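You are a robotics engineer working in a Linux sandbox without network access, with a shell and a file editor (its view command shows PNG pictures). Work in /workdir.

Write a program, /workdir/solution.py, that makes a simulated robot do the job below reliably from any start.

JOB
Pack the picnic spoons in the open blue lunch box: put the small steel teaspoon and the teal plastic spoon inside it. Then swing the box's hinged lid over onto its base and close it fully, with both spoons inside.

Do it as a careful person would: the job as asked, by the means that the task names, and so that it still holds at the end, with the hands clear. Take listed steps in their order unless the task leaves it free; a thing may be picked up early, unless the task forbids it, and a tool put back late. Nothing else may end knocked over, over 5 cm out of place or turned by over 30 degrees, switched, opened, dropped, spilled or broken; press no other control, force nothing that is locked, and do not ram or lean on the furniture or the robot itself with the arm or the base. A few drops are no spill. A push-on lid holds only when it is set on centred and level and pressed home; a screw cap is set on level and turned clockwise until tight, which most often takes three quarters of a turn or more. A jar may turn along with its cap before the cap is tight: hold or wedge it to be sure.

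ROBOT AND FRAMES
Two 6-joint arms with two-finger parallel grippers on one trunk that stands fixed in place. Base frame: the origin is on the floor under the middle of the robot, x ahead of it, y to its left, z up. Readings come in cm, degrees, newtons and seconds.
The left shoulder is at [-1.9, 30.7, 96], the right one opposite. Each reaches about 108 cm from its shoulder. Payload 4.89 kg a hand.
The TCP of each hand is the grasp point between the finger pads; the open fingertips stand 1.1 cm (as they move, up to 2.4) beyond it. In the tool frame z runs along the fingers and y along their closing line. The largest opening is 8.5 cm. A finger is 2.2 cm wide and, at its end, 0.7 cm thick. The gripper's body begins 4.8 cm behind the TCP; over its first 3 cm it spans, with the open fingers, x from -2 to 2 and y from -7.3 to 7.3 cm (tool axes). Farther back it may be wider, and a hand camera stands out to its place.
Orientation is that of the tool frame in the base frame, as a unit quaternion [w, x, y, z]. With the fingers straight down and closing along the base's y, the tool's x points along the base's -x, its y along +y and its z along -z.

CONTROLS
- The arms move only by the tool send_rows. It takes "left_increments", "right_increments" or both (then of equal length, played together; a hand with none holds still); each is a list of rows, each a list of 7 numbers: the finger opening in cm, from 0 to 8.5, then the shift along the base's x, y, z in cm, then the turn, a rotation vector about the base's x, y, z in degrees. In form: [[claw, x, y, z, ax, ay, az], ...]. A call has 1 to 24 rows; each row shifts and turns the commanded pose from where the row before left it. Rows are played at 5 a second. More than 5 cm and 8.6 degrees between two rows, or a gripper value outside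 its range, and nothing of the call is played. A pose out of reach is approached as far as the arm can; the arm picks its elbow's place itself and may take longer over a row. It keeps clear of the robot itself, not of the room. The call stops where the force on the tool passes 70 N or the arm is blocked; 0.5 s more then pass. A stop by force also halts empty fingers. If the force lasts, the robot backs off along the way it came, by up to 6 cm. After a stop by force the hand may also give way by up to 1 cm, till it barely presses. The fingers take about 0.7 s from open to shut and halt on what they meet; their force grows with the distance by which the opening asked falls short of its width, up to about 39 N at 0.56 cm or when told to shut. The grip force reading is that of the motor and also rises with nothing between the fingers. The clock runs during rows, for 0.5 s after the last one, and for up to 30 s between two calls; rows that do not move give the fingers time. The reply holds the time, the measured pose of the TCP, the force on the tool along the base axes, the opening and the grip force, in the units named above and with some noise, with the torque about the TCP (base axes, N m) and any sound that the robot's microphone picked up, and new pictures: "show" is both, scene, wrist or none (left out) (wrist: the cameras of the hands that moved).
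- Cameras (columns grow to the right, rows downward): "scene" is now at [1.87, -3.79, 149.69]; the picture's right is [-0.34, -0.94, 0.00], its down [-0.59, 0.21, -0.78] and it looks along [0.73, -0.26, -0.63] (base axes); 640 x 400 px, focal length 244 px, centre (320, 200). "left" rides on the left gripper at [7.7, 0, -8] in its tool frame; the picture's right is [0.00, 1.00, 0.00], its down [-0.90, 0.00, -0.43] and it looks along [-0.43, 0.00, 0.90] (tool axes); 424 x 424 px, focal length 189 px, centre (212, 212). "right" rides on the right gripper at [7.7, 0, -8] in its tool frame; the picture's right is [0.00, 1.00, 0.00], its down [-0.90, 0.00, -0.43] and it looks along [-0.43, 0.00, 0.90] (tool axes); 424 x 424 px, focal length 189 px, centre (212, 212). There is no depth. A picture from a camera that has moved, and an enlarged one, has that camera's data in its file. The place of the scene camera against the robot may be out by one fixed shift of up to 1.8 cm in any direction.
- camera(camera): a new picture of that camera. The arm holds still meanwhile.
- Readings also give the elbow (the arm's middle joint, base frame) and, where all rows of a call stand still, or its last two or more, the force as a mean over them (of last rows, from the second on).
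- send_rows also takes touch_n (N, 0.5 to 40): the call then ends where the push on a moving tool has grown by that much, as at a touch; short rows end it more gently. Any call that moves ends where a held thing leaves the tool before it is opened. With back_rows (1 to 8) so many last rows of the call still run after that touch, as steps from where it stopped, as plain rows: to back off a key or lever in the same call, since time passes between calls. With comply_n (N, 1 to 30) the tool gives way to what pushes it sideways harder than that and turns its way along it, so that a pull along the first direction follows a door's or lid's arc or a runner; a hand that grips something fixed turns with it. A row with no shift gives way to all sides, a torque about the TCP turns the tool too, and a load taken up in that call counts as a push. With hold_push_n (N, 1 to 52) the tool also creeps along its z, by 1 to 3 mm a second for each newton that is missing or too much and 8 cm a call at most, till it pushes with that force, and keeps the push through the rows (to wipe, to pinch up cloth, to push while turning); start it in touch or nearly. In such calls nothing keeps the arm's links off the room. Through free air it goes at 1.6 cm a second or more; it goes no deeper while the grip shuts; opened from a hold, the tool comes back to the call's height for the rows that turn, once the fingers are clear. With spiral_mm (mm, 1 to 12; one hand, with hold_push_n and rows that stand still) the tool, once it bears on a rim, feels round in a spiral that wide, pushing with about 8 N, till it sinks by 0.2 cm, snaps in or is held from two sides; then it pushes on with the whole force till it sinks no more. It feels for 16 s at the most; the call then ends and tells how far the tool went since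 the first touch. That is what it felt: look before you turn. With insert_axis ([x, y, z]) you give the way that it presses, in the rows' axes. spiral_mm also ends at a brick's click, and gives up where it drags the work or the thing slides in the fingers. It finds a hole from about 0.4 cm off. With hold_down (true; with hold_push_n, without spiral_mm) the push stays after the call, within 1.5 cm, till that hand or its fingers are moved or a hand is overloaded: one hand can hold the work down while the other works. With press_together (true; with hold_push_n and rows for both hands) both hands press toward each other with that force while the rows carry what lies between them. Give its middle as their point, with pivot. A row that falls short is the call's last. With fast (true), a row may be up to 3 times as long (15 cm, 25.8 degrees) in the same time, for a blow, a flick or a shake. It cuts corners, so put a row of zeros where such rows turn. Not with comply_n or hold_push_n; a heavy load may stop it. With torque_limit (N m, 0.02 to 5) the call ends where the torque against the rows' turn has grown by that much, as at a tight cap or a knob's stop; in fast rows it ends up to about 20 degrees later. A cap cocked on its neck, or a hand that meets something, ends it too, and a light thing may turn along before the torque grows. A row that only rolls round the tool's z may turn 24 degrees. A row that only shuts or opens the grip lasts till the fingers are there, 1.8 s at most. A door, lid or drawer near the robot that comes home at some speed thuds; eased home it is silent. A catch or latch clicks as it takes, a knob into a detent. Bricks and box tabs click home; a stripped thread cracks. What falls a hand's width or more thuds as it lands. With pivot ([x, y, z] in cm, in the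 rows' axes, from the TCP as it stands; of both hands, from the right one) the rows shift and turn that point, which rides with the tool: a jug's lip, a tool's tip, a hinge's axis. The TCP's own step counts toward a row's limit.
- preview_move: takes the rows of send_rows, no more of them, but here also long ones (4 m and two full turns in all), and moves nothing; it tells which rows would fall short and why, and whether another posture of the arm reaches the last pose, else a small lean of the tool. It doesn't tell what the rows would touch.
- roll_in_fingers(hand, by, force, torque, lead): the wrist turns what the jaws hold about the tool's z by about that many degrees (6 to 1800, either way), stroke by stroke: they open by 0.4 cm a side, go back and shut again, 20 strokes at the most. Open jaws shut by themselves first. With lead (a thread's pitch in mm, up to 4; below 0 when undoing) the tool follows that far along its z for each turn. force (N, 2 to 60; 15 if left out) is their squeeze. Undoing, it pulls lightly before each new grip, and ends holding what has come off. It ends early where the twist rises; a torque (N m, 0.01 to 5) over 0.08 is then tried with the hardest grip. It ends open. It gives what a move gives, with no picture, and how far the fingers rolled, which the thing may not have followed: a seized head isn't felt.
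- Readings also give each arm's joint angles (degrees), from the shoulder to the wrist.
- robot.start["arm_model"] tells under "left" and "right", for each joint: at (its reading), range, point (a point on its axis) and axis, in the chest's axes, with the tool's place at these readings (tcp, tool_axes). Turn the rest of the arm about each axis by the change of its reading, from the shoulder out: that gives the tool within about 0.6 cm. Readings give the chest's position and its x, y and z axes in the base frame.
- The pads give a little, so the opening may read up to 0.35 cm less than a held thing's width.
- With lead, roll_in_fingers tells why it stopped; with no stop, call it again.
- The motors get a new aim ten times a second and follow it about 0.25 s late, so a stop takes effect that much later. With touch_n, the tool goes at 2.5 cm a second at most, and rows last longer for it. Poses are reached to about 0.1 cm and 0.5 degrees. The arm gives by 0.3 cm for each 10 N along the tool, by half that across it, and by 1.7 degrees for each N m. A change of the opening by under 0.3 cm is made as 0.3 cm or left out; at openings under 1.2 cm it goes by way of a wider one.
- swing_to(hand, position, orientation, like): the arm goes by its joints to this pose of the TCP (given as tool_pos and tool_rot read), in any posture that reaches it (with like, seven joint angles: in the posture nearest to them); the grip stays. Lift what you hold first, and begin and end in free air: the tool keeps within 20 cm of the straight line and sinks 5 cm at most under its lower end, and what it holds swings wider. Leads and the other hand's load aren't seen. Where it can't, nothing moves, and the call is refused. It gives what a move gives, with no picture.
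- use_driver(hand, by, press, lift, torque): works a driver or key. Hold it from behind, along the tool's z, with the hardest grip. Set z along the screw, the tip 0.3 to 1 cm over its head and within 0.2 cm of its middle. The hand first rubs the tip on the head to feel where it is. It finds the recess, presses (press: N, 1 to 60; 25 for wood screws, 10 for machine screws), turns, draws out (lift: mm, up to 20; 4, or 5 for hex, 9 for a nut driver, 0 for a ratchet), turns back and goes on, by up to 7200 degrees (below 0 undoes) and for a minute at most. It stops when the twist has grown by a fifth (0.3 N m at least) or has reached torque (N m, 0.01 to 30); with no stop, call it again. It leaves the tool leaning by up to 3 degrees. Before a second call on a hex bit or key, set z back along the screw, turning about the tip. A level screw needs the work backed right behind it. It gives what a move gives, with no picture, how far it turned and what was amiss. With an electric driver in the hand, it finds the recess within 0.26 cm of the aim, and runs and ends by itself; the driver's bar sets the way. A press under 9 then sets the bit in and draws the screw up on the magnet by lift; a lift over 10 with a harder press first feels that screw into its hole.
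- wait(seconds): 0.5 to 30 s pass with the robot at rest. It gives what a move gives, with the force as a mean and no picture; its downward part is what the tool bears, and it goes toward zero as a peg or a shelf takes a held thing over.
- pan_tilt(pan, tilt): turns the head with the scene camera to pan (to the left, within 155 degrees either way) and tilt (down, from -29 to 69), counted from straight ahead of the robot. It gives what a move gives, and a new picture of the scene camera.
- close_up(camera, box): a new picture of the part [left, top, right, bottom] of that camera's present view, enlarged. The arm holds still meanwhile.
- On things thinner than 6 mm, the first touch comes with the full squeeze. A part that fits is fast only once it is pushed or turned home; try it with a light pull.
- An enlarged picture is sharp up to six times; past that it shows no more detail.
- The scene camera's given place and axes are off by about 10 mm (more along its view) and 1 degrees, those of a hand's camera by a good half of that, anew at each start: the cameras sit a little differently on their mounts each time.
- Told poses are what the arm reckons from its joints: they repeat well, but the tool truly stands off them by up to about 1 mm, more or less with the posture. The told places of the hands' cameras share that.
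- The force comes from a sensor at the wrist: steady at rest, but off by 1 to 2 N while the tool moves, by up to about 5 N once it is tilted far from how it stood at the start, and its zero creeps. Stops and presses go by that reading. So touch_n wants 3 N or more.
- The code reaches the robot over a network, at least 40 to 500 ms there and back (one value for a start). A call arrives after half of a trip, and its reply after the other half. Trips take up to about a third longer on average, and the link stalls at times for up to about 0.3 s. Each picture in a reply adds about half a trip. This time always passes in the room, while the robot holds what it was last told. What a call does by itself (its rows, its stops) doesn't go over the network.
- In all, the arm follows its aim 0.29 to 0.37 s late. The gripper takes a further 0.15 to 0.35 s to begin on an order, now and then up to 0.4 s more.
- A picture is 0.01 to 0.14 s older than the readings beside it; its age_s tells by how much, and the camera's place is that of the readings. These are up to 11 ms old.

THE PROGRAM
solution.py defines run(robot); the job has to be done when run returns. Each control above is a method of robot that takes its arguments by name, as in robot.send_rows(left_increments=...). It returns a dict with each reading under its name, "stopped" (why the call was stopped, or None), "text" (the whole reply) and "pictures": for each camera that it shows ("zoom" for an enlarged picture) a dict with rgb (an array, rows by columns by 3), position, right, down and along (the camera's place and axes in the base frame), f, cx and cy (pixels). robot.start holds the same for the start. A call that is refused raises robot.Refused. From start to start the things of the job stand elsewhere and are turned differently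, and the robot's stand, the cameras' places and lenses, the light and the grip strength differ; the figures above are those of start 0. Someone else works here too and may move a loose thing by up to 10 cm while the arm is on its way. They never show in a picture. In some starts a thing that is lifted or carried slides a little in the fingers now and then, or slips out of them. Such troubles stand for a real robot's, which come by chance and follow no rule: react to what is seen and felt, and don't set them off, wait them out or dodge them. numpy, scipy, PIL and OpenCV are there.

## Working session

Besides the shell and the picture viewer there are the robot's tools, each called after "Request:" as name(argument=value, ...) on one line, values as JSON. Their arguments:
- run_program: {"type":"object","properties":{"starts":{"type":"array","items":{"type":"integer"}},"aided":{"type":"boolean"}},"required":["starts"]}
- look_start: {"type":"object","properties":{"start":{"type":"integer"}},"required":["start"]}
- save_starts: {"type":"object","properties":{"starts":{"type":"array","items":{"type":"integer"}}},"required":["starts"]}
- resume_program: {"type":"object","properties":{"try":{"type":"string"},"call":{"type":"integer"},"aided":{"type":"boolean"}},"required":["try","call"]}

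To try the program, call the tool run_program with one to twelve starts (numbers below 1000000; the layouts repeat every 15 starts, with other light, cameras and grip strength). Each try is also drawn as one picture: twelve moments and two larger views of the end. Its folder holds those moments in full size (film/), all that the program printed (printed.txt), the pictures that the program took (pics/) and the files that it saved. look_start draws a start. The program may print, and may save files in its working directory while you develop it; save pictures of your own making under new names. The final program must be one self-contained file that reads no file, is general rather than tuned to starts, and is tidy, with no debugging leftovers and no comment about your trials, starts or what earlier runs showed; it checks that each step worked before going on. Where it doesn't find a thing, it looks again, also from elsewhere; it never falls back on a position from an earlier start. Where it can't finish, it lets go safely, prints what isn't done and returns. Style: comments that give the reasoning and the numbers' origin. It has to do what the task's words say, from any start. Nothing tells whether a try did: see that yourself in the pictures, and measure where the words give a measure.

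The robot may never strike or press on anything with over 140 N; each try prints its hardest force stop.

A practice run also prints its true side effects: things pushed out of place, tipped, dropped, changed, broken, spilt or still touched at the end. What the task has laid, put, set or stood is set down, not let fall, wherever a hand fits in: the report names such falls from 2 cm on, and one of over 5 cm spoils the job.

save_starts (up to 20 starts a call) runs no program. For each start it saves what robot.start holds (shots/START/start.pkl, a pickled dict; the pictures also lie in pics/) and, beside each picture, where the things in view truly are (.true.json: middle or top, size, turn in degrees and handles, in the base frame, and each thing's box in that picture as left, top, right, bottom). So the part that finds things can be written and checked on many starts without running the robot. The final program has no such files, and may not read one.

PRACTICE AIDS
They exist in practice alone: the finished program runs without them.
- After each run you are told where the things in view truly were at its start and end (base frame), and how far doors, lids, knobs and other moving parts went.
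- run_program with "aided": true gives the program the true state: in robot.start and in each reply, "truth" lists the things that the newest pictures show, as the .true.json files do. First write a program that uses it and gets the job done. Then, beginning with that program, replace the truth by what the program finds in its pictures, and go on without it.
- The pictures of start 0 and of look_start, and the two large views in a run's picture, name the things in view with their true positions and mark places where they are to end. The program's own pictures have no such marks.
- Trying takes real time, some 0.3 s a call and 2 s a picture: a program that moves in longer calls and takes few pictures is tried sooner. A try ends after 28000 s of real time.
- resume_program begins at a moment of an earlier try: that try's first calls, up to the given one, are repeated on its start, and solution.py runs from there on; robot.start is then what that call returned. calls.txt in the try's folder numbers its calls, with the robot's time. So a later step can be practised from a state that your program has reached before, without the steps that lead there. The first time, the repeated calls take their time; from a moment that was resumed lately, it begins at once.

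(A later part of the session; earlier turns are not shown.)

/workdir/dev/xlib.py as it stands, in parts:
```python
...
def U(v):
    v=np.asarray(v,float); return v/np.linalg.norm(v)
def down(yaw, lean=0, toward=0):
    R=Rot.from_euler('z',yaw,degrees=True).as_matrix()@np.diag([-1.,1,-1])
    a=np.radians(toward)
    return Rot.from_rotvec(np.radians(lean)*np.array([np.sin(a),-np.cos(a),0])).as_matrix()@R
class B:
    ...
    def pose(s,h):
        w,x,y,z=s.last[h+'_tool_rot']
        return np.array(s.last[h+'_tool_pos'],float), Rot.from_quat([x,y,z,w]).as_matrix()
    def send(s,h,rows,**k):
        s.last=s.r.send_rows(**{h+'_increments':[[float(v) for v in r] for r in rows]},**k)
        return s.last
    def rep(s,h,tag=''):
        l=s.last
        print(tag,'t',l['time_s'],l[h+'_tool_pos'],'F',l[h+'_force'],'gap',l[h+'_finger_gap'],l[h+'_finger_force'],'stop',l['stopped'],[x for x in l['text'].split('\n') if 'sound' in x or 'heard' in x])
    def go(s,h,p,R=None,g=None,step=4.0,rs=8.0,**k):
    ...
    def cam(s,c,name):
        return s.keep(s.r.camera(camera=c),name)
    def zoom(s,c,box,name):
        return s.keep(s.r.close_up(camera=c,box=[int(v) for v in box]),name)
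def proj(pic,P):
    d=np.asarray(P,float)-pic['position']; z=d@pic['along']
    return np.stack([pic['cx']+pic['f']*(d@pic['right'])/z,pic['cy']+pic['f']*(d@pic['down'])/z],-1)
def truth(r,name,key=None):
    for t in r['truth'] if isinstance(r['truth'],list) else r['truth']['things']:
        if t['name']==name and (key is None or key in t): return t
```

Request:
run_program(starts=[0], aided=true)

```text
start 0: the program ran to its end; ended at 28 s after 20 calls; force stops 0; side effects: none; picture: runs/002_start0/film.png
truly, at the start (base frame, cm): teaspoon middle [73.6, -5.1, 91.7], turned -99.0 degrees; lunch box top [69.8, -27.3, 91.4], turned 123.0 degrees; teal plastic spoon middle [58.9, 21.0, 91.7], turned -127.0 degrees; lunch box lid middle [60.4, -33.3, 102.0], turned to 105.0 degrees (shut 0.0, open 105.0); lid middle [82.7, -44.5, 112.0], turned -177.0 degrees; lunch box middle [69.8, -27.3, 93.1], turned 123.0 degrees
truly, at the end (base frame, cm): teaspoon middle [73.6, -5.1, 91.7], turned -99.0 degrees; lunch box top [69.8, -27.3, 91.4], turned 123.0 degrees; teal plastic spoon middle [58.9, 21.0, 91.7], turned -127.0 degrees; lunch box lid middle [60.4, -33.3, 102.0], turned to 105.0 degrees (shut 0.0, open 105.0); dish cloth middle [70.2, 47.0, 91.1], its own corners [[54.0, 62.1, 91.1], [55.1, 31.9, 91.2], [85.5, 32.4, 91.1], [84.4, 62.6, 91.3]], 100% lying open; lid middle [82.7, -44.5, 112.0], turned -177.0 degrees; top dish cupboard drawer middle [77.6, 41.2, 78.7], slid to 0.0 (shut 0.0, open 47.5); lunch box middle [69.8, -27.3, 93.1], turned 123.0 degrees; water bottle middle [82.7, -44.5, 101.6], turned -177.0 degrees; cream plate middle [99.2, 11.3, 92.7], turned -137.0 degrees; red plate middle [98.2, 34.8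, 92.7], turned -157.0 degrees
truly, parts that move: lunch box lid turns from 0 (shut) to 105 (open) degrees: 105 at the start, 105 to 105 on the way, 105 at the end; top dish cupboard drawer slides from 0 (shut) to 475 (open) mm: 0 at the start, 0 to 0 on the way, 0 at the end
.2, 91.7]]}, {'name': 'lunch box', 'top': [69.8, -27.3, 91.4], 'size': [18.2, 11.0], 'yaw': 123.0}, {'name': 'teal plastic spoon', 'centre': [58.9, 21.0, 91.7], 'size': [14.4, 3.1, 1.3], 'yaw': -127.0, 'tilt': 0, 'foot_top_z': [91.0, 92.3]}, {'name': 'lunch box lid', 'centre': [60.4, -33.3, 102.0], 'handles': [[60.2, -33.5, 109.1]], 'moves': 'turns', 'axis': [0.54, -0.84, 0.0], 'pivot': [63.9, -31.1, 95.4], 'now': 105.0, 'shut_open': [0.0, 105.0]}, {'name': 'lid', 'centre': [82.7, -44.5, 112.0], 'size': [3.2, 3.2, 1.3], 'yaw': -177.0, 'tilt': 0, 'foot_top_z': [111.3, 112.6]}, {'name': 'lunch box', 'centre': [69.8, -27.3, 93.1], 'size': [21.0, 13.8, 4.3], 'yaw': 123.0, 'tilt': 0, 'foot_top_z': [91.0, 95.3]}]
go t 2.6 [54.95, 30.06, 125.0] F [-0.1, -0.4, -0.1] gap 8.5 0.1 stop None []
time_s: 2.6
left_tool_pos: [54.95, 30.06, 125.0]
left_tool_rot: [0.0, 0.0, 1.0, -0.002]
left_force: [-0.1, -0.4, -0.1]
left_ft_torque: [0.06, -0.03, -0.01]
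left_finger_gap: 8.5
left_finger_force: 0.1
left_joint angles: [-1.8, 1.2, 0.0, 73.0, 74.1, 89.8, -1.8]
left_elbow: [6.92, 41.31, 138.5]
right_tool_pos: [45.85, -32.14, 125.52]
right_tool_rot: [0.001, -0.001, 1.0, 0.0]
right_force: [-0.1, -0.2, -0.2]
right_ft_torque: [0.03, -0.01, -0.02]
right_finger_gap: 8.5
right_finger_force: 0.1
right_joint angles: [-5.1, -11.6, 0.0, 83.7, 72.2, 90.0, -5.2]
right_elbow: [-2.4, -40.49, 137.61]
left joints allow a turn about the tool's z of: [170.0, -170.0]
chest position: [0.02, 0.0, 96.0]
chest axes: [[1.0, 0.0, 0.0001], [0.0, 1.0, 0.0001], [-0.0001, -0.0001, 1.0]]
head pan, tilt: [-19.9, 39.0]
go t 5.4 [61.97, -22.06, 122.05] F [-0.1, -0.1, -0.1] gap 8.5 0.1 stop None []
1.89 times; it has an f, cx and cy of its own {'position': array([ 54.18, -22.1 , 130.  ]), 'right': array([-0.,  1., -0.]), 'down': array([0.9 , 0.  , 0.43]), 'along': array([ 0.43, -0.  , -0.9 ]), 'f': 358.4, 'cx': 212.0, 'cy': 212.0, 'age_s': 0.021, 'rgb': (424, 424, 3)}
go t 10.9 [73.84, -24.01, 118.08] F [-0.5, 0.0, 0.3] gap 8.5 0.1 stop None []
go t 16.0 [70.09, -26.9, 117.86] F [0.2, 0.2, -0.4] gap 8.5 0.1 stop None []
go t 19.3 [50.03, -40.0, 125.01] F [0.9, -0.5, 0.2] gap 8.5 0.0 stop None []
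go t 23.2 [73.97, -5.11, 108.13] F [-0.2, -0.1, 0.5] gap 8.5 0.0 stop None []
go t 26.5 [59.02, 21.0, 107.87] F [-0.2, -0.3, 0.1] gap 8.5 0.0 stop None []
left hand would fall short: row 1 (row 1: joint 3 at its end (1 is at the shoulder); short by 11.2 cm and 0.0 degrees; no clear posture reaches the last pose from here)
```

```bash
cd /workdir; ls -R runs/002_start0 | head -60; head -c 300 runs/002_start0/printed.txt; cat runs/002_start0/calls.txt
```

```text
runs/002_start0:
a.pkl
b.pkl
c.pkl
calls.txt
d.pkl
e.pkl
f.pkl
film
film.png
g.pkl
h.pkl
i.pkl
j.pkl
k.pkl
l.pkl
pics
printed.txt
solution.py

runs/002_start0/film:
00_0s.png
01_5s.png
02_5s.png
03_11s.png
04_11s.png
05_16s.png
06_16s.png
07_20s.png
08_20s.png
09_27s.png
10_27s.png
11_28s.png

runs/002_start0/pics:
000_left.json
000_left.png
000_right.json
000_right.png
000_scene.json
000_scene.png
004_right.json
004_right.png
005_zoom.json
005_zoom.png
008_right.json
008_right.png
009_zoom.json
009_zoom.png
012_right.json
012_right.png
013_zoom.json
013_zoom.png
015_scene.json
015_scene.png
016_zoom.json
016_zoom.png
018_left.json
018_left.png
019_zoom.json
/workdir/runs/002_start0 ['.link', 'solution.py', 'printed.txt', 'pics'] True
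[{'name': 'teaspoon', 'centre': [73.6, -5.1, 91.7], 'size': [14.0, 2.9, 1.4], 'yaw': -99.0, 'tilt': 0, 'foot_top_z': [91.0, 92.4], 'handles': [[73.9, -3.2, 91.7]]}, {'name': 'lunch box', 'top': [69.8, -27.3, 91.4], 'size':1 2.6 s send_rows
2 5.4 s send_rows
3 5.7 s camera
4 6.1 s close_up
5 10.9 s send_rows
6 11.3 s camera
7 11.7 s close_up
8 16.0 s send_rows
9 16.3 s camera
10 16.7 s close_up
11 19.3 s send_rows
12 19.6 s camera
13 20.0 s close_up
14 23.2 s send_rows
15 23.5 s camera
16 23.9 s close_up
17 26.5 s send_rows
18 26.8 s camera
19 27.2 s close_up
20 27.6 s preview_move
```

```bash
cd /workdir; cat > dev/mos.py <<'EOF'
import sys
from PIL import Image
# usage: mos.py out cols height files...
out,cols,h=sys.argv[1],int(sys.argv[2]),int(sys.argv[3])
ims=[Image.open(f).convert('RGB') for f in sys.argv[4:]]
ims=[i.resize((int(i.width*h/i.height),h),Image.LANCZOS) if i.height!=h else i for i in ims]
rows=[ims[i:i+cols] for i in range(0,len(ims),cols)]
W=max(sum(i.width for i in r) for r in rows)
m=Image.new('RGB',(W,h*len(rows)))
for j,r in enumerate(rows):
    x=0
    for i in r: m.paste(i,(x,j*h)); x+=i.width
m.save(out)
EOF
cd runs/002_start0/pics; python3 ../../../dev/mos.py /workdir/v/a.png 3 424 005_zoom.png 009_zoom.png 013_zoom.png 016_zoom.png 019_zoom.png 018_left.png 02*_zoom.png 012_right.png 015_scene.png
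```

```text
(no output)
```

View /workdir/v/a.png

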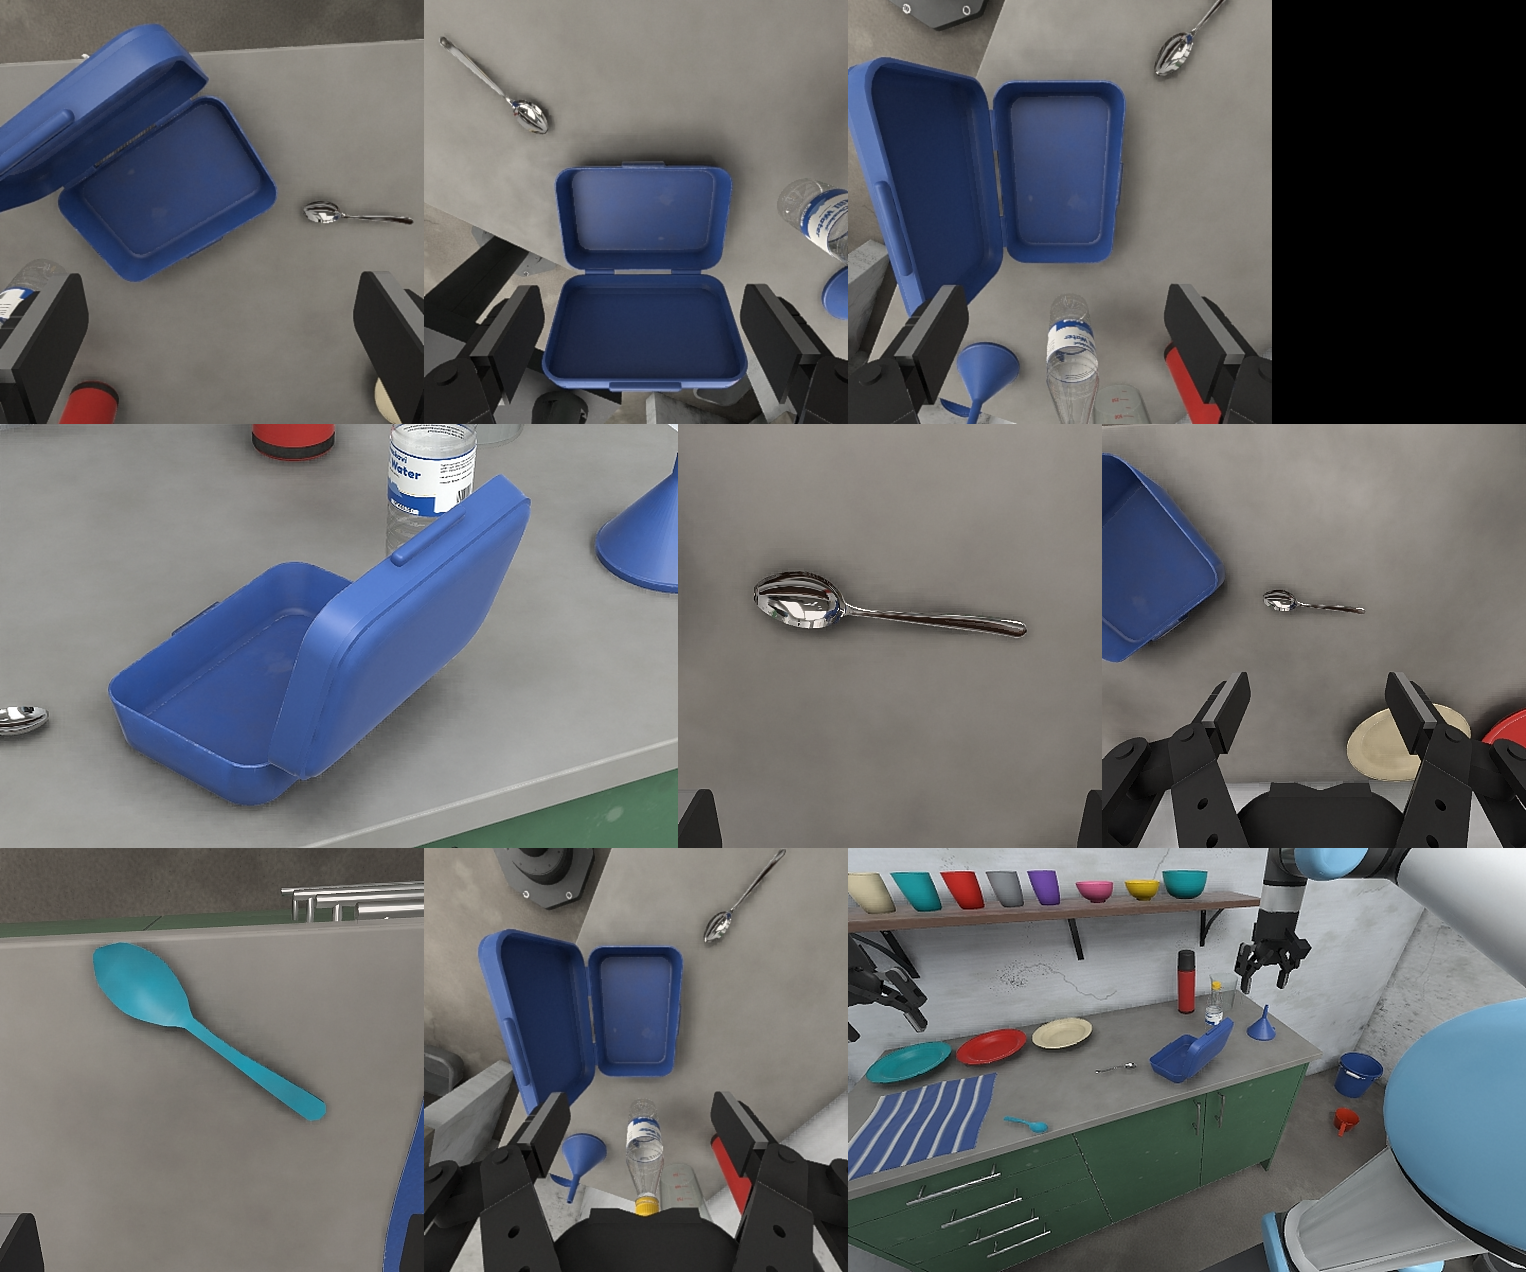

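```bash
cd /workdir; cat > dev/e2.py <<'EOF'
def run(robot):
    b=B(robot); S=robot.start
    box=truth(S,'lunch box','top'); lid=truth(S,'lunch box lid')
    C=np.array(box['top']); piv=np.array(lid['pivot'])
    fr=U([*(C-piv)[:2],0]); al=np.cross([0,0,1],fr)
    h='left'
    for name,off in(('teaspoon',-1.5),('teal plastic spoon',2.2)):
        sp=truth(S,name); yaw=sp['yaw']; d=np.array([np.cos(np.radians(yaw)),np.sin(np.radians(yaw)),0])
        g=np.array(sp['centre'])-1.5*d
        R=down(yaw)
        b.go(h,[g[0],g[1],105],R,g=3.0)
        b.cam(h,name+'0')
        b.go(h,[g[0],g[1],95],R)
        b.go(h,[g[0],g[1],92],R,step=0.3,touch_n=4)
        print(b.last['text'][-300:])
        p,_=b.pose(h)
        b.go(h,p+[0,0,0.2],R)
        b.send(h,[[0,0,0,0,0,0,0]],show='wrist'); b.grip[h]=0; b.rep(h,'shut')
        p,_=b.pose(h)
        b.go(h,p+[0,0,10],R,step=2,show='both'); print(truth(b.last,name))
        b.zoom(h,[112,130,312,330],name+'1')
        b.go(h,[C[0],C[1]+18,103],down(-57))
        t=C+fr*off-1.5*np.array([np.cos(np.radians(-57)),np.sin(np.radians(-57)),0])
        b.go('right',[45,-45,125])
        b.go(h,[t[0],t[1],103],down(-57),show='both')
        b.go(h,[t[0],t[1],95.5],down(-57),step=2)
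        b.go(h,[t[0],t[1],92],down(-57),step=0.3,touch_n=4,show='both');print(truth(b.last,name))
        b.send(h,[[2.5,0,0,0,0,0,0]]); b.grip[h]=2.5
        b.go(h,[t[0],t[1],104],down(-57),show='both');print(truth(b.last,name))
        b.go(h,[60,10,112],down(-57))
    b.go(h,[45,30,120],down(0))
    h='right'
    R=down(-57)
    p=piv-fr*10; 
    b.go(h,[p[0],p[1],122],R,g=0)
    b.go(h,[p[0],p[1],109.5],R)
    for k in range(16):
        p=p+fr*1.0
        b.go(h,[p[0],p[1],109.5],R,show='scene')
        print(k,truth(b.last,'lunch box lid')['now'],truth(b.last,'lunch box','top'))
    p=piv+fr*11.5
    b.go(h,[p[0],p[1],110],R,show='both')
    b.go(h,[p[0],p[1],99],R,step=0.5,touch_n=5,show='both');print(truth(b.last,'lunch box lid'))
    for k in range(6):
        b.send(h,[[0,0,0,-0.25,0,0,0],[0]*7,[0]*7],show='scene'); b.rep(h);print(truth(b.last,'lunch box lid')['now'],b.last['text'][-200:])
    b.go(h,[p[0],p[1],115],R,show='both');print(truth(b.last,'lunch box lid'))
EOF
cat dev/xlib.py dev/e2.py > solution.py
```

```text
(no output)
```

Request:
run_program(starts=[0], aided=true)

```text
start 0: the program ran to its end; ended at 111 s after 62 calls; force stops 0; side effects: lunch box tipped; lunch box was pushed out of place; picture: runs/003_start0/film.png
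truly, at the start (base frame, cm): teaspoon middle [73.6, -5.1, 91.7], turned -99.0 degrees; lunch box top [69.8, -27.3, 91.4], turned 123.0 degrees; teal plastic spoon middle [58.9, 21.0, 91.7], turned -127.0 degrees; lunch box lid middle [60.4, -33.3, 102.0], turned to 105.0 degrees (shut 0.0, open 105.0); lid middle [82.7, -44.5, 112.0], turned -177.0 degrees; lunch box middle [69.8, -27.3, 93.1], turned 123.0 degrees
truly, at the end (base frame, cm): teaspoon middle [73.9, -2.7, 91.7], turned -97.0 degrees; lunch box top [92.8, -12.7, 96.0], turned 123.0 degrees; teal plastic spoon middle [84.4, -11.3, 93.4], turned -30.0 degrees; lunch box lid middle [80.0, -21.0, 94.6], turned to 105.0 degrees (shut 0.0, open 105.0); lid middle [82.7, -44.5, 112.0], turned -177.0 degrees; water bottle middle [82.7, -44.5, 101.6], turned -177.0 degrees; lunch box middle [91.7, -13.4, 97.2], turned 123.0 degrees; flask cup middle [105.6, -41.4, 114.2], turned -177.0 degrees; vacuum flask middle [105.6, -41.4, 103.6], turned -177.0 degrees; yellow bowl middle [104.1, -25.5, 138.5], turned -177.0 degrees; pink bowl middle [103.4, -10.5, 138.5], turned -177.0 degrees; dish cloth middle [70.2, 47.0, 91.1], its own corners [[54.0, 62.1, 91.1], [55.1, 31.9, 91.2], [85.5, 32.4, 91.1], [84.4, 62.6, 91.3]], 100% lying open; teal bowl middle [104.8, -40.5, 139.7], turned -177.0 degrees; funnel middle [77.6, -64.7, 97.2], turned -77.0 degrees
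truly, parts that move: lunch box lid turns from 0 (shut) to 105 (open) degrees: 105 at the start, 103.3 to 105 on the way, 105 at the end; left dish cupboard cupboard door turns from 0 (shut) to 94 (open) degrees: 0 at the start, 0 to 0 on the way, 0 at the end; top dish cupboard drawer slides from 0 (shut) to 475 (open) mm: 0 at the start, 0 to 0 on the way, 0 at the end; second dish cupboard drawer slides from 0 (shut) to 475 (open) mm: 0 at the start, 0 to 0 on the way, 0 at the end
-1.6, -0.8, 3.5] gap 0.0 31.5 stop None []
15 105.0 {'name': 'lunch box', 'top': [81.1, -20.3, 91.4], 'size': [18.2, 11.0], 'yaw': 123.0}
go t 92.5 [73.6, -24.87, 109.86] F [-0.4, -1.2, 0.5] gap 0.0 31.8 stop None []
go t 98.1 [73.58, -24.91, 99.12] F [-0.9, 0.3, 1.4] gap 0.0 31.1 stop None []
{'name': 'lunch box lid', 'centre': [79.5, -21.3, 95.0], 'handles': [[75.1, -24.1, 99.7]], 'moves': 'turns', 'axis': [0.54, -0.84, 0.0], 'pivot': [85.9, -17.1, 93.5], 'now': 105.0, 'shut_open': [0.0, 105.0]}
 t 99.9 [73.57, -24.9, 98.85] F [-0.2, -0.2, 0.0] gap 0.0 31.1 stop None []
105.0 133.18]
right joints allow a turn about the tool's z of: [110.0, -230.0]
chest position: [0.02, 0.0, 96.0]
chest axes: [[1.0, 0.0, 0.0], [0.0, 1.0, 0.0], [0.0, 0.0, 1.0]]
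head pan, tilt: [-19.9, 39.0]
 t 101.5 [73.56, -24.92, 98.66] F [-0.5, -0.2, 0.8] gap 0.0 31.2 stop None []
105.0  133.2]
right joints allow a turn about the tool's z of: [110.0, -230.0]
chest position: [0.02, 0.0, 96.0]
chest axes: [[1.0, 0.0, 0.0], [0.0, 1.0, 0.0], [0.0, 0.0, 1.0]]
head pan, tilt: [-19.9, 39.0]
 t 103.2 [73.55, -24.92, 98.31] F [-0.5, -0.8, 0.9] gap 0.0 31.2 stop None []
105.0 133.19]
right joints allow a turn about the tool's z of: [110.0, -230.0]
chest position: [0.02, 0.0, 96.0]
chest axes: [[1.0, 0.0, 0.0], [0.0, 1.0, 0.0], [0.0, 0.0, 1.0]]
head pan, tilt: [-19.9, 39.0]
 t 104.8 [73.53, -24.92, 98.13] F [-0.2, -0.3, 0.6] gap 0.0 31.3 stop None []
105.0 133.12]
right joints allow a turn about the tool's z of: [110.0, -230.0]
chest position: [0.02, 0.0, 96.0]
chest axes: [[1.0, 0.0, 0.0], [0.0, 1.0, 0.0], [0.0, 0.0, 1.0]]
head pan, tilt: [-19.9, 39.0]
 t 106.5 [73.58, -24.96, 97.94] F [-0.5, -1.0, 2.0] gap 0.0 31.4 stop None []
105.0 133.12]
right joints allow a turn about the tool's z of: [110.0, -230.0]
chest position: [0.02, 0.0, 96.0]
chest axes: [[1.0, 0.0, 0.0], [0.0, 1.0, 0.0], [0.0, 0.0, 1.0]]
head pan, tilt: [-19.9, 39.0]
 t 108.1 [73.58, -24.96, 97.66] F [-0.5, -0.6, 2.0] gap 0.0 31.3 stop None []
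105.0 133.12]
right joints allow a turn about the tool's z of: [110.0, -230.0]
chest position: [0.02, 0.0, 96.0]
chest axes: [[1.0, 0.0, 0.0], [0.0, 1.0, 0.0], [0.0, 0.0, 1.0]]
head pan, tilt: [-19.9, 39.0]
go t 110.2 [73.61, -24.85, 114.99] F [-0.4, -0.2, 0.2] gap 0.0 31.4 stop None []
{'name': 'lunch box lid', 'centre': [80.0, -21.0, 94.6], 'handles': [[75.4, -24.0, 99.1]], 'moves': 'turns', 'axis': [0.55, -0.84, 0.0], 'pivot': [86.3, -16.9, 93.3], 'now': 105.0, 'shut_open': [0.0, 105.0]}
```

```bash
cd /workdir; grep -v -e '^chest' -e '^head' -e 'joints allow' runs/003_start0/printed.txt | cut -c1-200 | head -110
```

```text
go t 3.4 [73.77, -3.53, 105.06] F [-0.5, 0.0, 0.0] gap 3.04 0.0 stop None []
go t 5.3 [73.89, -3.67, 95.01] F [-0.1, 0.0, 0.3] gap 3.04 0.2 stop None []
go t 7.9 [73.81, -3.66, 93.37] F [-0.3, 0.0, 1.4] gap 3.04 0.0 stop stopped in row 9 (left hand): the force on the tool changed by as much as was asked; the commanded pose now lies on the row's line, 
.0, -250.0]
stopped in row 9 (left hand): the force on the tool changed by as much as was asked; the commanded pose now lies on the row's line, as far along as the tool got
go t 9.0 [73.78, -3.66, 93.6] F [0.2, 0.0, -0.2] gap 3.04 0.0 stop None []
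shut t 10.7 [73.78, -3.66, 93.6] F [0.5, 0.0, -0.4] gap 0.74 39.2 stop None []
go t 12.8 [73.79, -3.65, 103.51] F [-0.1, 0.0, -0.5] gap 0.0 28.4 stop stopped in row 5 (left hand): the held thing left the tool; the commanded pose is now the measured one []
{'name': 'teaspoon', 'centre': [73.9, -2.7, 91.7], 'size': [14.0, 2.9, 1.4], 'yaw': -97.0, 'tilt': 5, 'foot_top_z': [90.9, 92.5], 'handles': [[74.1, -0.8, 91.7]]}
go t 15.6 [69.76, -9.34, 102.98] F [0.2, -0.1, -0.1] gap 0.0 28.1 stop None []
go t 17.3 [44.99, -44.96, 124.98] F [0.0, 0.7, 0.3] gap 8.5 0.1 stop None []
go t 18.9 [68.66, -17.89, 102.93] F [0.2, 0.3, 0.1] gap 0.0 28.3 stop None []
go t 20.5 [68.36, -19.16, 101.58] F [-0.1, 0.5, 0.0] gap 0.0 27.8 stop None []
go t 27.7 [67.6, -22.98, 96.13] F [0.1, 0.1, 0.0] gap 0.0 27.9 stop None []
{'name': 'teaspoon', 'centre': [73.9, -2.7, 91.7], 'size': [14.0, 2.9, 1.4], 'yaw': -97.0, 'tilt': 5, 'foot_top_z': [90.9, 92.5], 'handles': [[74.1, -0.8, 91.7]]}
go t 30.5 [67.56, -23.09, 96.48] F [0.0, 0.1, -0.2] gap 2.5 0.1 stop None []
{'name': 'teaspoon', 'centre': [73.9, -2.7, 91.7], 'size': [14.0, 2.9, 1.4], 'yaw': -97.0, 'tilt': 5, 'foot_top_z': [90.9, 92.5], 'handles': [[74.1, -0.8, 91.7]]}
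go t 33.8 [59.89, 10.09, 111.92] F [0.3, 0.2, -0.1] gap 2.5 0.1 stop None []
go t 36.5 [59.83, 22.18, 105.05] F [0.1, -0.6, -0.6] gap 3.0 0.0 stop None []
go t 38.4 [59.79, 22.19, 94.98] F [-0.2, -0.4, 0.3] gap 3.0 0.0 stop None []
go t 40.7 [59.79, 22.2, 93.39] F [0.1, 0.2, 1.4] gap 3.0 0.0 stop stopped in row 8 (left hand): the force on the tool changed by as much as was asked; the commanded pose now lies on the row's line, as
.0, -290.0]
stopped in row 8 (left hand): the force on the tool changed by as much as was asked; the commanded pose now lies on the row's line, as far along as the tool got
go t 41.9 [59.8, 22.19, 93.59] F [0.1, 0.1, 0.2] gap 3.0 0.1 stop None []
shut t 43.6 [59.8, 22.19, 93.58] F [0.1, -0.1, 0.2] gap 0.86 38.8 stop None []
go t 45.7 [59.77, 22.21, 103.57] F [-0.3, -0.2, -0.5] gap 0.86 38.7 stop None []
{'name': 'teal plastic spoon', 'centre': [58.8, 21.0, 101.6], 'size': [14.4, 3.1, 1.3], 'yaw': -127.0, 'tilt': 0, 'foot_top_z': [101.0, 102.3]}
go t 49.0 [69.8, -9.3, 102.98] F [0.1, -0.1, 0.0] gap 0.86 38.9 stop None []
go t 50.1 [45.01, -44.97, 124.95] F [0.2, 0.3, 0.3] gap 8.5 0.2 stop None []
go t 51.5 [70.14, -16.18, 102.96] F [0.4, 0.1, -0.1] gap 0.86 39.1 stop None []
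go t 52.9 [70.09, -16.79, 102.34] F [0.2, 0.1, 0.0] gap 0.86 38.8 stop None []
go t 58.5 [70.15, -19.31, 98.3] F [0.1, 0.1, 0.0] gap 0.86 39.0 stop None []
{'name': 'teal plastic spoon', 'centre': [71.0, -20.5, 96.5], 'size': [14.4, 3.1, 1.3], 'yaw': -57.0, 'tilt': 1, 'foot_top_z': [95.8, 97.2]}
go t 61.4 [70.08, -19.46, 98.47] F [0.2, 0.2, -0.3] gap 2.46 0.2 stop None []
{'name': 'teal plastic spoon', 'centre': [70.4, -20.0, 94.0], 'size': [14.4, 3.1, 1.3], 'yaw': -55.0, 'tilt': 21, 'foot_top_z': [90.7, 97.2]}
go t 64.5 [59.97, 10.01, 111.95] F [-0.1, 0.0, 0.2] gap 2.46 0.0 stop None []
go t 67.0 [45.0, 29.98, 119.99] F [0.4, -0.3, -0.4] gap 2.46 0.0 stop None []
go t 69.5 [55.48, -36.45, 122.05] F [-0.2, -0.6, 0.2] gap 0.0 31.6 stop None []
go t 71.2 [55.48, -36.59, 109.47] F [0.5, -0.5, 0.5] gap 0.0 31.2 stop None []
go t 72.4 [56.33, -36.0, 109.54] F [-0.6, -1.0, 0.3] gap 0.0 31.8 stop None []
0 105.0 {'name': 'lunch box', 'top': [69.8, -27.3, 91.4], 'size': [18.2, 11.0], 'yaw': 123.0}
go t 73.8 [57.21, -35.39, 109.46] F [0.0, -0.1, 0.3] gap 0.0 31.1 stop None []
1 105.0 {'name': 'lunch box', 'top': [69.8, -27.3, 91.4], 'size': [18.2, 11.0], 'yaw': 123.0}
go t 75.0 [57.98, -34.86, 109.61] F [-0.4, 0.0, 0.9] gap 0.0 31.7 stop None []
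2 105.0 {'name': 'lunch box', 'top': [69.9, -27.3, 91.4], 'size': [18.2, 11.0], 'yaw': 123.0}
go t 76.2 [58.81, -34.43, 109.48] F [-1.1, -1.1, 3.7] gap 0.0 30.8 stop None []
3 105.0 {'name': 'lunch box', 'top': [71.0, -26.7, 91.5], 'size': [18.2, 11.0], 'yaw': 123.0}
go t 77.5 [59.74, -33.79, 109.54] F [-1.2, -1.5, 4.3] gap 0.0 31.5 stop None []
4 105.0 {'name': 'lunch box', 'top': [71.8, -26.1, 91.5], 'size': [18.2, 11.0], 'yaw': 123.0}
go t 78.7 [60.54, -33.32, 109.58] F [-1.8, -1.1, 4.7] gap 0.0 31.2 stop None []
5 105.0 {'name': 'lunch box', 'top': [72.5, -25.6, 91.4], 'size': [18.2, 11.0], 'yaw': 123.0}
go t 80.0 [61.38, -32.71, 109.4] F [-1.0, -1.4, 4.2] gap 0.0 31.3 stop None []
6 105.0 {'name': 'lunch box', 'top': [73.7, -24.9, 91.6], 'size': [18.2, 11.0], 'yaw': 123.0}
go t 81.2 [62.2, -32.16, 109.47] F [-0.7, -1.6, 3.4] gap 0.0 31.7 stop None []
7 105.0 {'name': 'lunch box', 'top': [74.4, -24.4, 91.5], 'size': [18.2, 11.0], 'yaw': 123.0}
go t 82.4 [63.05, -31.61, 109.52] F [-1.4, -1.5, 4.0] gap 0.0 31.7 stop None []
8 105.0 {'name': 'lunch box', 'top': [75.1, -23.9, 91.5], 'size': [18.2, 11.0], 'yaw': 123.0}
go t 83.7 [63.88, -31.11, 109.49] F [-1.2, -0.4, 2.8] gap 0.0 30.9 stop None []
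9 105.0 {'name': 'lunch box', 'top': [76.1, -23.5, 91.4], 'size': [18.2, 11.0], 'yaw': 123.0}
go t 84.9 [64.79, -30.55, 109.51] F [-0.8, -1.9, 3.9] gap 0.0 30.4 stop None []
10 105.0 {'name': 'lunch box', 'top': [76.9, -22.9, 91.4], 'size': [18.2, 11.0], 'yaw': 123.0}
go t 86.2 [65.55, -30.02, 109.49] F [-0.8, -0.1, 2.4] gap 0.0 31.1 stop None []
11 105.0 {'name': 'lunch box', 'top': [77.7, -22.4, 91.4], 'size': [18.2, 11.0], 'yaw': 123.0}
go t 87.4 [66.46, -29.45, 109.49] F [-0.8, -1.1, 2.6] gap 0.0 31.3 stop None []
12 105.0 {'name': 'lunch box', 'top': [78.6, -21.9, 91.4], 'size': [18.2, 11.0], 'yaw': 123.0}
go t 88.6 [67.26, -29.01, 109.5] F [-0.7, -1.0, 1.6] gap 0.0 32.3 stop None []
13 105.0 {'name': 'lunch box', 'top': [79.5, -21.4, 91.4], 'size': [18.2, 11.0], 'yaw': 123.0}
go t 89.9 [68.08, -28.32, 109.54] F [-0.8, -0.3, 3.0] gap 0.0 31.3 stop None []
14 105.0 {'name': 'lunch box', 'top': [80.2, -20.7, 91.4], 'size': [18.2, 11.0], 'yaw': 123.0}
go t 91.1 [68.93, -27.84, 109.52] F [-1.6, -0.8, 3.5] gap 0.0 31.5 stop None []
15 105.0 {'name': 'lunch box', 'top': [81.1, -20.3, 91.4], 'size': [18.2, 11.0], 'yaw': 123.0}
go t 92.5 [73.6, -24.87, 109.86] F [-0.4, -1.2, 0.5] gap 0.0 31.8 stop None []
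go t 98.1 [73.58, -24.91, 99.12] F [-0.9, 0.3, 1.4] gap 0.0 31.1 stop None []
{'name': 'lunch box lid', 'centre': [79.5, -21.3, 95.0], 'handles': [[75.1, -24.1, 99.7]], 'moves': 'turns', 'axis': [0.54, -0.84, 0.0], 'pivot': [85.9, -17.1, 93.5], 'now': 105.0, 'shut_open': [0.0, 
 t 99.9 [73.57, -24.9, 98.85] F [-0.2, -0.2, 0.0] gap 0.0 31.1 stop None []
105.0 133.18]
 t 101.5 [73.56, -24.92, 98.66] F [-0.5, -0.2, 0.8] gap 0.0 31.2 stop None []
105.0  133.2]
 t 103.2 [73.55, -24.92, 98.31] F [-0.5, -0.8, 0.9] gap 0.0 31.2 stop None []
105.0 133.19]
 t 104.8 [73.53, -24.92, 98.13] F [-0.2, -0.3, 0.6] gap 0.0 31.3 stop None []
105.0 133.12]
 t 106.5 [73.58, -24.96, 97.94] F [-0.5, -1.0, 2.0] gap 0.0 31.4 stop None []
105.0 133.12]
 t 108.1 [73.58, -24.96, 97.66] F [-0.5, -0.6, 2.0] gap 0.0 31.3 stop None []
105.0 133.12]
go t 110.2 [73.61, -24.85, 114.99] F [-0.4, -0.2, 0.2] gap 0.0 31.4 stop None []
{'name': 'lunch box lid', 'centre': [80.0, -21.0, 94.6], 'handles': [[75.4, -24.0, 99.1]], 'moves': 'turns', 'axis': [0.55, -0.84, 0.0], 'pivot': [86.3, -16.9, 93.3], 'now': 105.0, 'shut_open': [0.0, 
```

View /workdir/runs/003_start0/film.png

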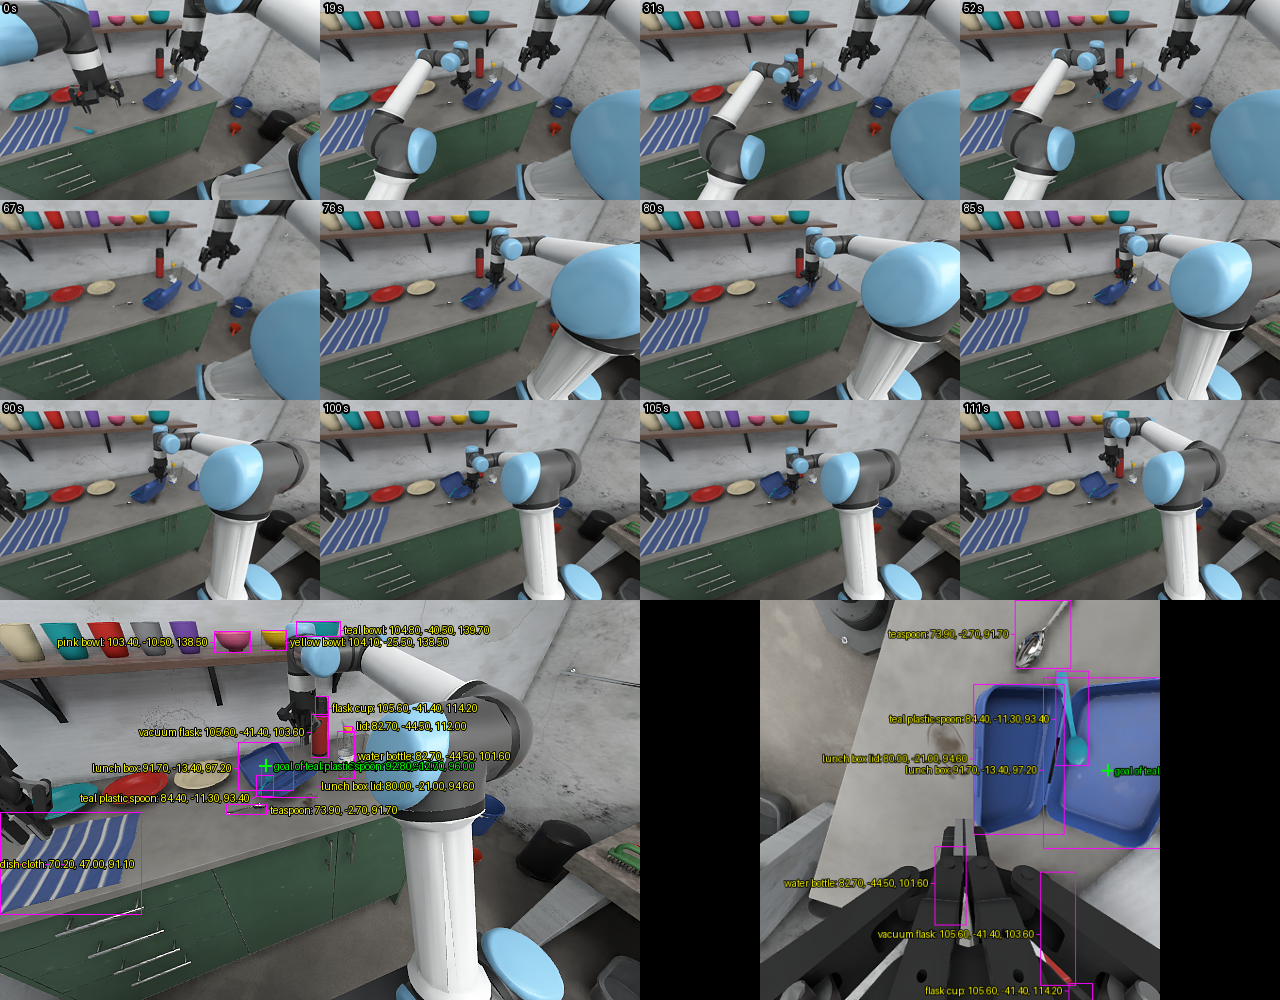

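```bash
cd /workdir; cat > dev/e3.py <<'EOF'
def run(robot):
    b=B(robot); S=robot.start
    box=truth(S,'lunch box','top'); lid=truth(S,'lunch box lid')
    C=np.array(box['top']); piv=np.array(lid['pivot'])
    fr=U([*(C-piv)[:2],0]); up=np.array([0,0,1.])
    b.go('left',[45,35,120],down(0))
    h='right'
    yaw=np.degrees(np.arctan2(fr[1],fr[0])); yaw=(yaw+90)%180-90
    R=down(yaw)
    def tcp(th,r=11.0,t=4.3):
        a=np.radians(th)
        q=piv+fr*(r*np.cos(a)-t*np.sin(a))+up*(r*np.sin(a)+t*np.cos(a))
        return q-fr*1.1+up*2.4
    p=tcp(112)
    b.go(h,[p[0],p[1],122],R,g=0)
    b.go(h,p,R)
    for th in list(range(108,84,-4))+list(range(80,-1,-10))+[-2,-4,-6]:
        b.go(h,tcp(th),R,step=0.5)
        b.send(h,[[0]*7]*3,show='scene')
        bx=truth(b.last,'lunch box','centre')
        print(th,truth(b.last,'lunch box lid')['now'],truth(b.last,'lunch box lid')['pivot'],bx and bx['tilt'],b.last[h+'_force'],b.last['text'].split('head pan')[1][20:])
        if np.linalg.norm(np.array(truth(b.last,'lunch box lid')['pivot'])-piv)>3 or b.last[h+'_force'][2]>35: break
    p,_=b.pose(h)
    b.go(h,p+[0,0,12],R,show='both');print(truth(b.last,'lunch box lid'))
EOF
cat dev/xlib.py dev/e3.py > solution.py
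```

```text
(no output)
```

Request:
run_program(starts=[0], aided=true)

```text
start 0: the program ran to its end; ended at 66 s after 40 calls; force stops 0; side effects: none; picture: runs/004_start0/film.png
truly, at the start (base frame, cm): teaspoon middle [73.6, -5.1, 91.7], turned -99.0 degrees; lunch box top [69.8, -27.3, 91.4], turned 123.0 degrees; teal plastic spoon middle [58.9, 21.0, 91.7], turned -127.0 degrees; lunch box lid middle [60.4, -33.3, 102.0], turned to 105.0 degrees (shut 0.0, open 105.0); lid middle [82.7, -44.5, 112.0], turned -177.0 degrees; lunch box middle [69.8, -27.3, 93.1], turned 123.0 degrees
truly, at the end (base frame, cm): teaspoon middle [73.6, -5.1, 91.7], turned -99.0 degrees; teal plastic spoon middle [58.9, 21.0, 91.7], turned -127.0 degrees; lunch box lid middle [70.1, -27.1, 98.0], turned to 2.6 degrees (shut 0.0, open 105.0); lunch box middle [70.0, -27.2, 93.2], turned 123.0 degrees; lid middle [82.7, -44.5, 112.0], turned -177.0 degrees; water bottle middle [82.7, -44.5, 101.6], turned -177.0 degrees; flask cup middle [105.6, -41.4, 114.2], turned -177.0 degrees; vacuum flask middle [105.6, -41.4, 103.6], turned -177.0 degrees; dish cloth middle [70.2, 47.0, 91.1], its own corners [[54.0, 62.1, 91.1], [55.1, 31.9, 91.2], [85.5, 32.4, 91.1], [84.4, 62.6, 91.3]], 100% lying open; yellow bowl middle [104.1, -25.5, 138.5], turned -177.0 degrees; pink bowl middle [103.4, -10.5, 138.5], turned -177.0 degrees; teal bowl middle [104.8, -40.5, 139.7], turned -177.0 degrees
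truly, parts that move: lunch box lid turns from 0 (shut) to 105 (open) degrees: 105 at the start, 2.1 to 105 on the way, 2.6 at the end
1, -0.5, -0.1] ]
go t 10.6 [57.2, -35.45, 107.41] F [-0.2, 0.0, -0.1] gap 0.0 28.4 stop None []
104 105.0 [63.9, -31.1, 95.4] 0 [-0.2, -0.1, -0.1] ]
go t 13.6 [57.85, -35.03, 107.87] F [-0.8, -0.6, -0.1] gap 0.0 28.5 stop None []
100 103.8 [63.9, -31.1, 95.5] 0 [-0.8, -0.4, 0.4] ]
go t 16.5 [58.38, -34.57, 108.29] F [-0.9, -0.7, 0.1] gap 0.0 28.4 stop None []
96 100.5 [63.9, -31.1, 95.5] 0 [-0.5, -0.9, 0.4] ]
go t 19.5 [59.11, -34.28, 108.69] F [-0.6, -0.3, -0.1] gap 0.0 28.6 stop None []
92 97.1 [63.9, -31.1, 95.5] 0 [-0.7, -0.4, -0.1] ]
go t 22.4 [59.66, -33.79, 108.85] F [-0.4, -0.7, -0.1] gap 0.0 28.1 stop None []
88 93.8 [63.9, -31.1, 95.5] 0 [-0.8, -0.7, 0.0] ]
go t 25.8 [61.02, -32.95, 109.39] F [-0.2, -0.2, -0.1] gap 0.0 28.5 stop None []
80 86.6 [63.9, -31.1, 95.5] 0 [-0.4, -0.4, -0.3] ]
go t 29.3 [62.79, -31.83, 109.58] F [0.1, 0.0, 0.3] gap 0.0 28.2 stop None []
70 76.1 [63.9, -31.1, 95.5] 0 [-0.1, 0.0, 0.3] ]
go t 32.8 [64.37, -30.73, 109.5] F [0.2, -0.4, 0.0] gap 0.0 28.4 stop None []
60 2.6 [63.9, -31.1, 95.5] 0 [0.1, -0.3, 0.1] ]
go t 36.4 [66.21, -29.64, 109.06] F [-0.3, -0.9, 0.5] gap 0.0 28.5 stop None []
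50 2.6 [63.9, -31.1, 95.5] 0 [-0.7, -0.6, 0.4] ]
go t 39.9 [67.73, -28.59, 108.09] F [-0.6, -0.2, 0.7] gap 0.0 27.5 stop None []
40 2.6 [63.9, -31.1, 95.5] 0 [-0.2, -0.8, 0.5] ]
go t 43.5 [69.17, -27.79, 106.97] F [-0.1, -0.3, 0.5] gap 0.0 28.0 stop None []
30 2.6 [63.9, -31.1, 95.5] 0 [0.0, -0.2, 0.1] ]
go t 47.0 [70.45, -26.85, 105.64] F [-0.5, -0.6, 0.4] gap 0.0 28.2 stop None []
20 2.6 [63.9, -31.1, 95.5] 0 [-0.9, -0.6, 0.1] ]
go t 50.6 [71.47, -26.19, 103.89] F [-0.4, 0.1, 0.4] gap 0.0 27.9 stop None []
10 2.6 [63.9, -31.1, 95.5] 0 [-0.4, 0.2, 0.5] ]
go t 54.1 [72.23, -25.71, 102.1] F [-0.2, -0.4, 0.6] gap 0.0 28.4 stop None []
0 2.6 [63.9, -31.1, 95.5] 0 [0.0, -0.4, 0.7] ]
go t 56.9 [72.35, -25.63, 101.73] F [0.1, -0.4, 0.6] gap 0.0 27.8 stop None []
-2 2.6 [63.9, -31.1, 95.5] 0 [-0.3, -0.3, 0.9] ]
go t 59.6 [72.44, -25.66, 101.36] F [-0.8, 0.3, 2.6] gap 0.0 29.1 stop None []
-4 2.5 [63.9, -31.1, 95.5] 0 [-0.7, 0.2, 2.3] ]
go t 62.3 [72.51, -25.51, 101.27] F [-0.9, -1.3, 8.6] gap 0.0 29.1 stop None []
-6 2.1 [64.0, -31.0, 95.5] 0 [-0.7, -1.2, 8.6] ]
go t 65.5 [72.48, -25.47, 112.92] F [-0.4, -0.7, -0.4] gap 0.0 28.6 stop None []
{'name': 'lunch box lid', 'centre': [70.1, -27.1, 98.0], 'handles': [[76.0, -23.3, 96.7]], 'moves': 'turns', 'axis': [0.54, -0.84, 0.0], 'pivot': [64.0, -31.0, 95.5], 'now': 2.6, 'shut_open': [0.0, 105.0]}
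```

```bash
cd /workdir; grep -v -e '^go' -e '^chest' -e '^head' -e 'joints allow' runs/004_start0/printed.txt | cut -c1-200 | head -70
```

```text
108 105.0 [63.9, -31.1, 95.4] 0 [-0.1, -0.5, -0.1] ]
104 105.0 [63.9, -31.1, 95.4] 0 [-0.2, -0.1, -0.1] ]
100 103.8 [63.9, -31.1, 95.5] 0 [-0.8, -0.4, 0.4] ]
96 100.5 [63.9, -31.1, 95.5] 0 [-0.5, -0.9, 0.4] ]
92 97.1 [63.9, -31.1, 95.5] 0 [-0.7, -0.4, -0.1] ]
88 93.8 [63.9, -31.1, 95.5] 0 [-0.8, -0.7, 0.0] ]
80 86.6 [63.9, -31.1, 95.5] 0 [-0.4, -0.4, -0.3] ]
70 76.1 [63.9, -31.1, 95.5] 0 [-0.1, 0.0, 0.3] ]
60 2.6 [63.9, -31.1, 95.5] 0 [0.1, -0.3, 0.1] ]
50 2.6 [63.9, -31.1, 95.5] 0 [-0.7, -0.6, 0.4] ]
40 2.6 [63.9, -31.1, 95.5] 0 [-0.2, -0.8, 0.5] ]
30 2.6 [63.9, -31.1, 95.5] 0 [0.0, -0.2, 0.1] ]
20 2.6 [63.9, -31.1, 95.5] 0 [-0.9, -0.6, 0.1] ]
10 2.6 [63.9, -31.1, 95.5] 0 [-0.4, 0.2, 0.5] ]
0 2.6 [63.9, -31.1, 95.5] 0 [0.0, -0.4, 0.7] ]
-2 2.6 [63.9, -31.1, 95.5] 0 [-0.3, -0.3, 0.9] ]
-4 2.5 [63.9, -31.1, 95.5] 0 [-0.7, 0.2, 2.3] ]
-6 2.1 [64.0, -31.0, 95.5] 0 [-0.7, -1.2, 8.6] ]
{'name': 'lunch box lid', 'centre': [70.1, -27.1, 98.0], 'handles': [[76.0, -23.3, 96.7]], 'moves': 'turns', 'axis': [0.54, -0.84, 0.0], 'pivot': [64.0, -31.0, 95.5], 'now': 2.6, 'shut_open': [0.0, 10
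```

```bash
cd /workdir; tail -3 runs/004_start0/calls.txt; cat > dev/e4.py <<'EOF'
def extra(r):
    known=('time_s','left_','right_','chest','head','left joints','right joints')
    return [l for l in r['text'].split('\n') if not l.startswith(known)], [k for k in r if not k.startswith(known)]
def run(robot):
    b=B(robot); S=robot.start
    lid=truth(S,'lunch box lid'); piv=np.array(lid['pivot'])
    fr=U([*(np.array(lid['centre'])-piv)[:2],0]); up=np.array([0,0,1.])
    h='right'; b.grip[h]=0
    def side(tag):
        r=b.r.camera(camera='scene'); p=proj(r['pictures']['scene'],piv+fr*7)
        b.zoom('scene',[p[0]-40,p[1]-30,p[0]+40,p[1]+30],tag)
    p=piv+fr*12.0
    _,R=b.pose(h)
    def front(tag):
        b.go(h,[*(piv+fr*16)[:2],112],down(33+180-360+0,0))
        b.cam(h,tag+'w'); b.zoom(h,[112,130,312,330],tag+'z')
        b.go(h,[p[0],p[1],108],R)
    front('a')
    b.go(h,[p[0],p[1],103.5],R)
    for k in range(16):
        b.send(h,[[0,0,0,-0.25,0,0,0],[0]*7,[0]*7],show='wrist'); b.rep(h)
        t=truth(b.last,'lunch box lid')
        print(t and t['now'],extra(b.last))
        if b.last[h+'_force'][2]>50: break
    b.go(h,[p[0],p[1],112],R,show='both');print(truth(b.last,'lunch box lid'))
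    front('b')
EOF
cat dev/xlib.py dev/e4.py > solution.py
```

```text
38 62.3 s send_rows
39 63.8 s send_rows
40 65.5 s send_rows
```

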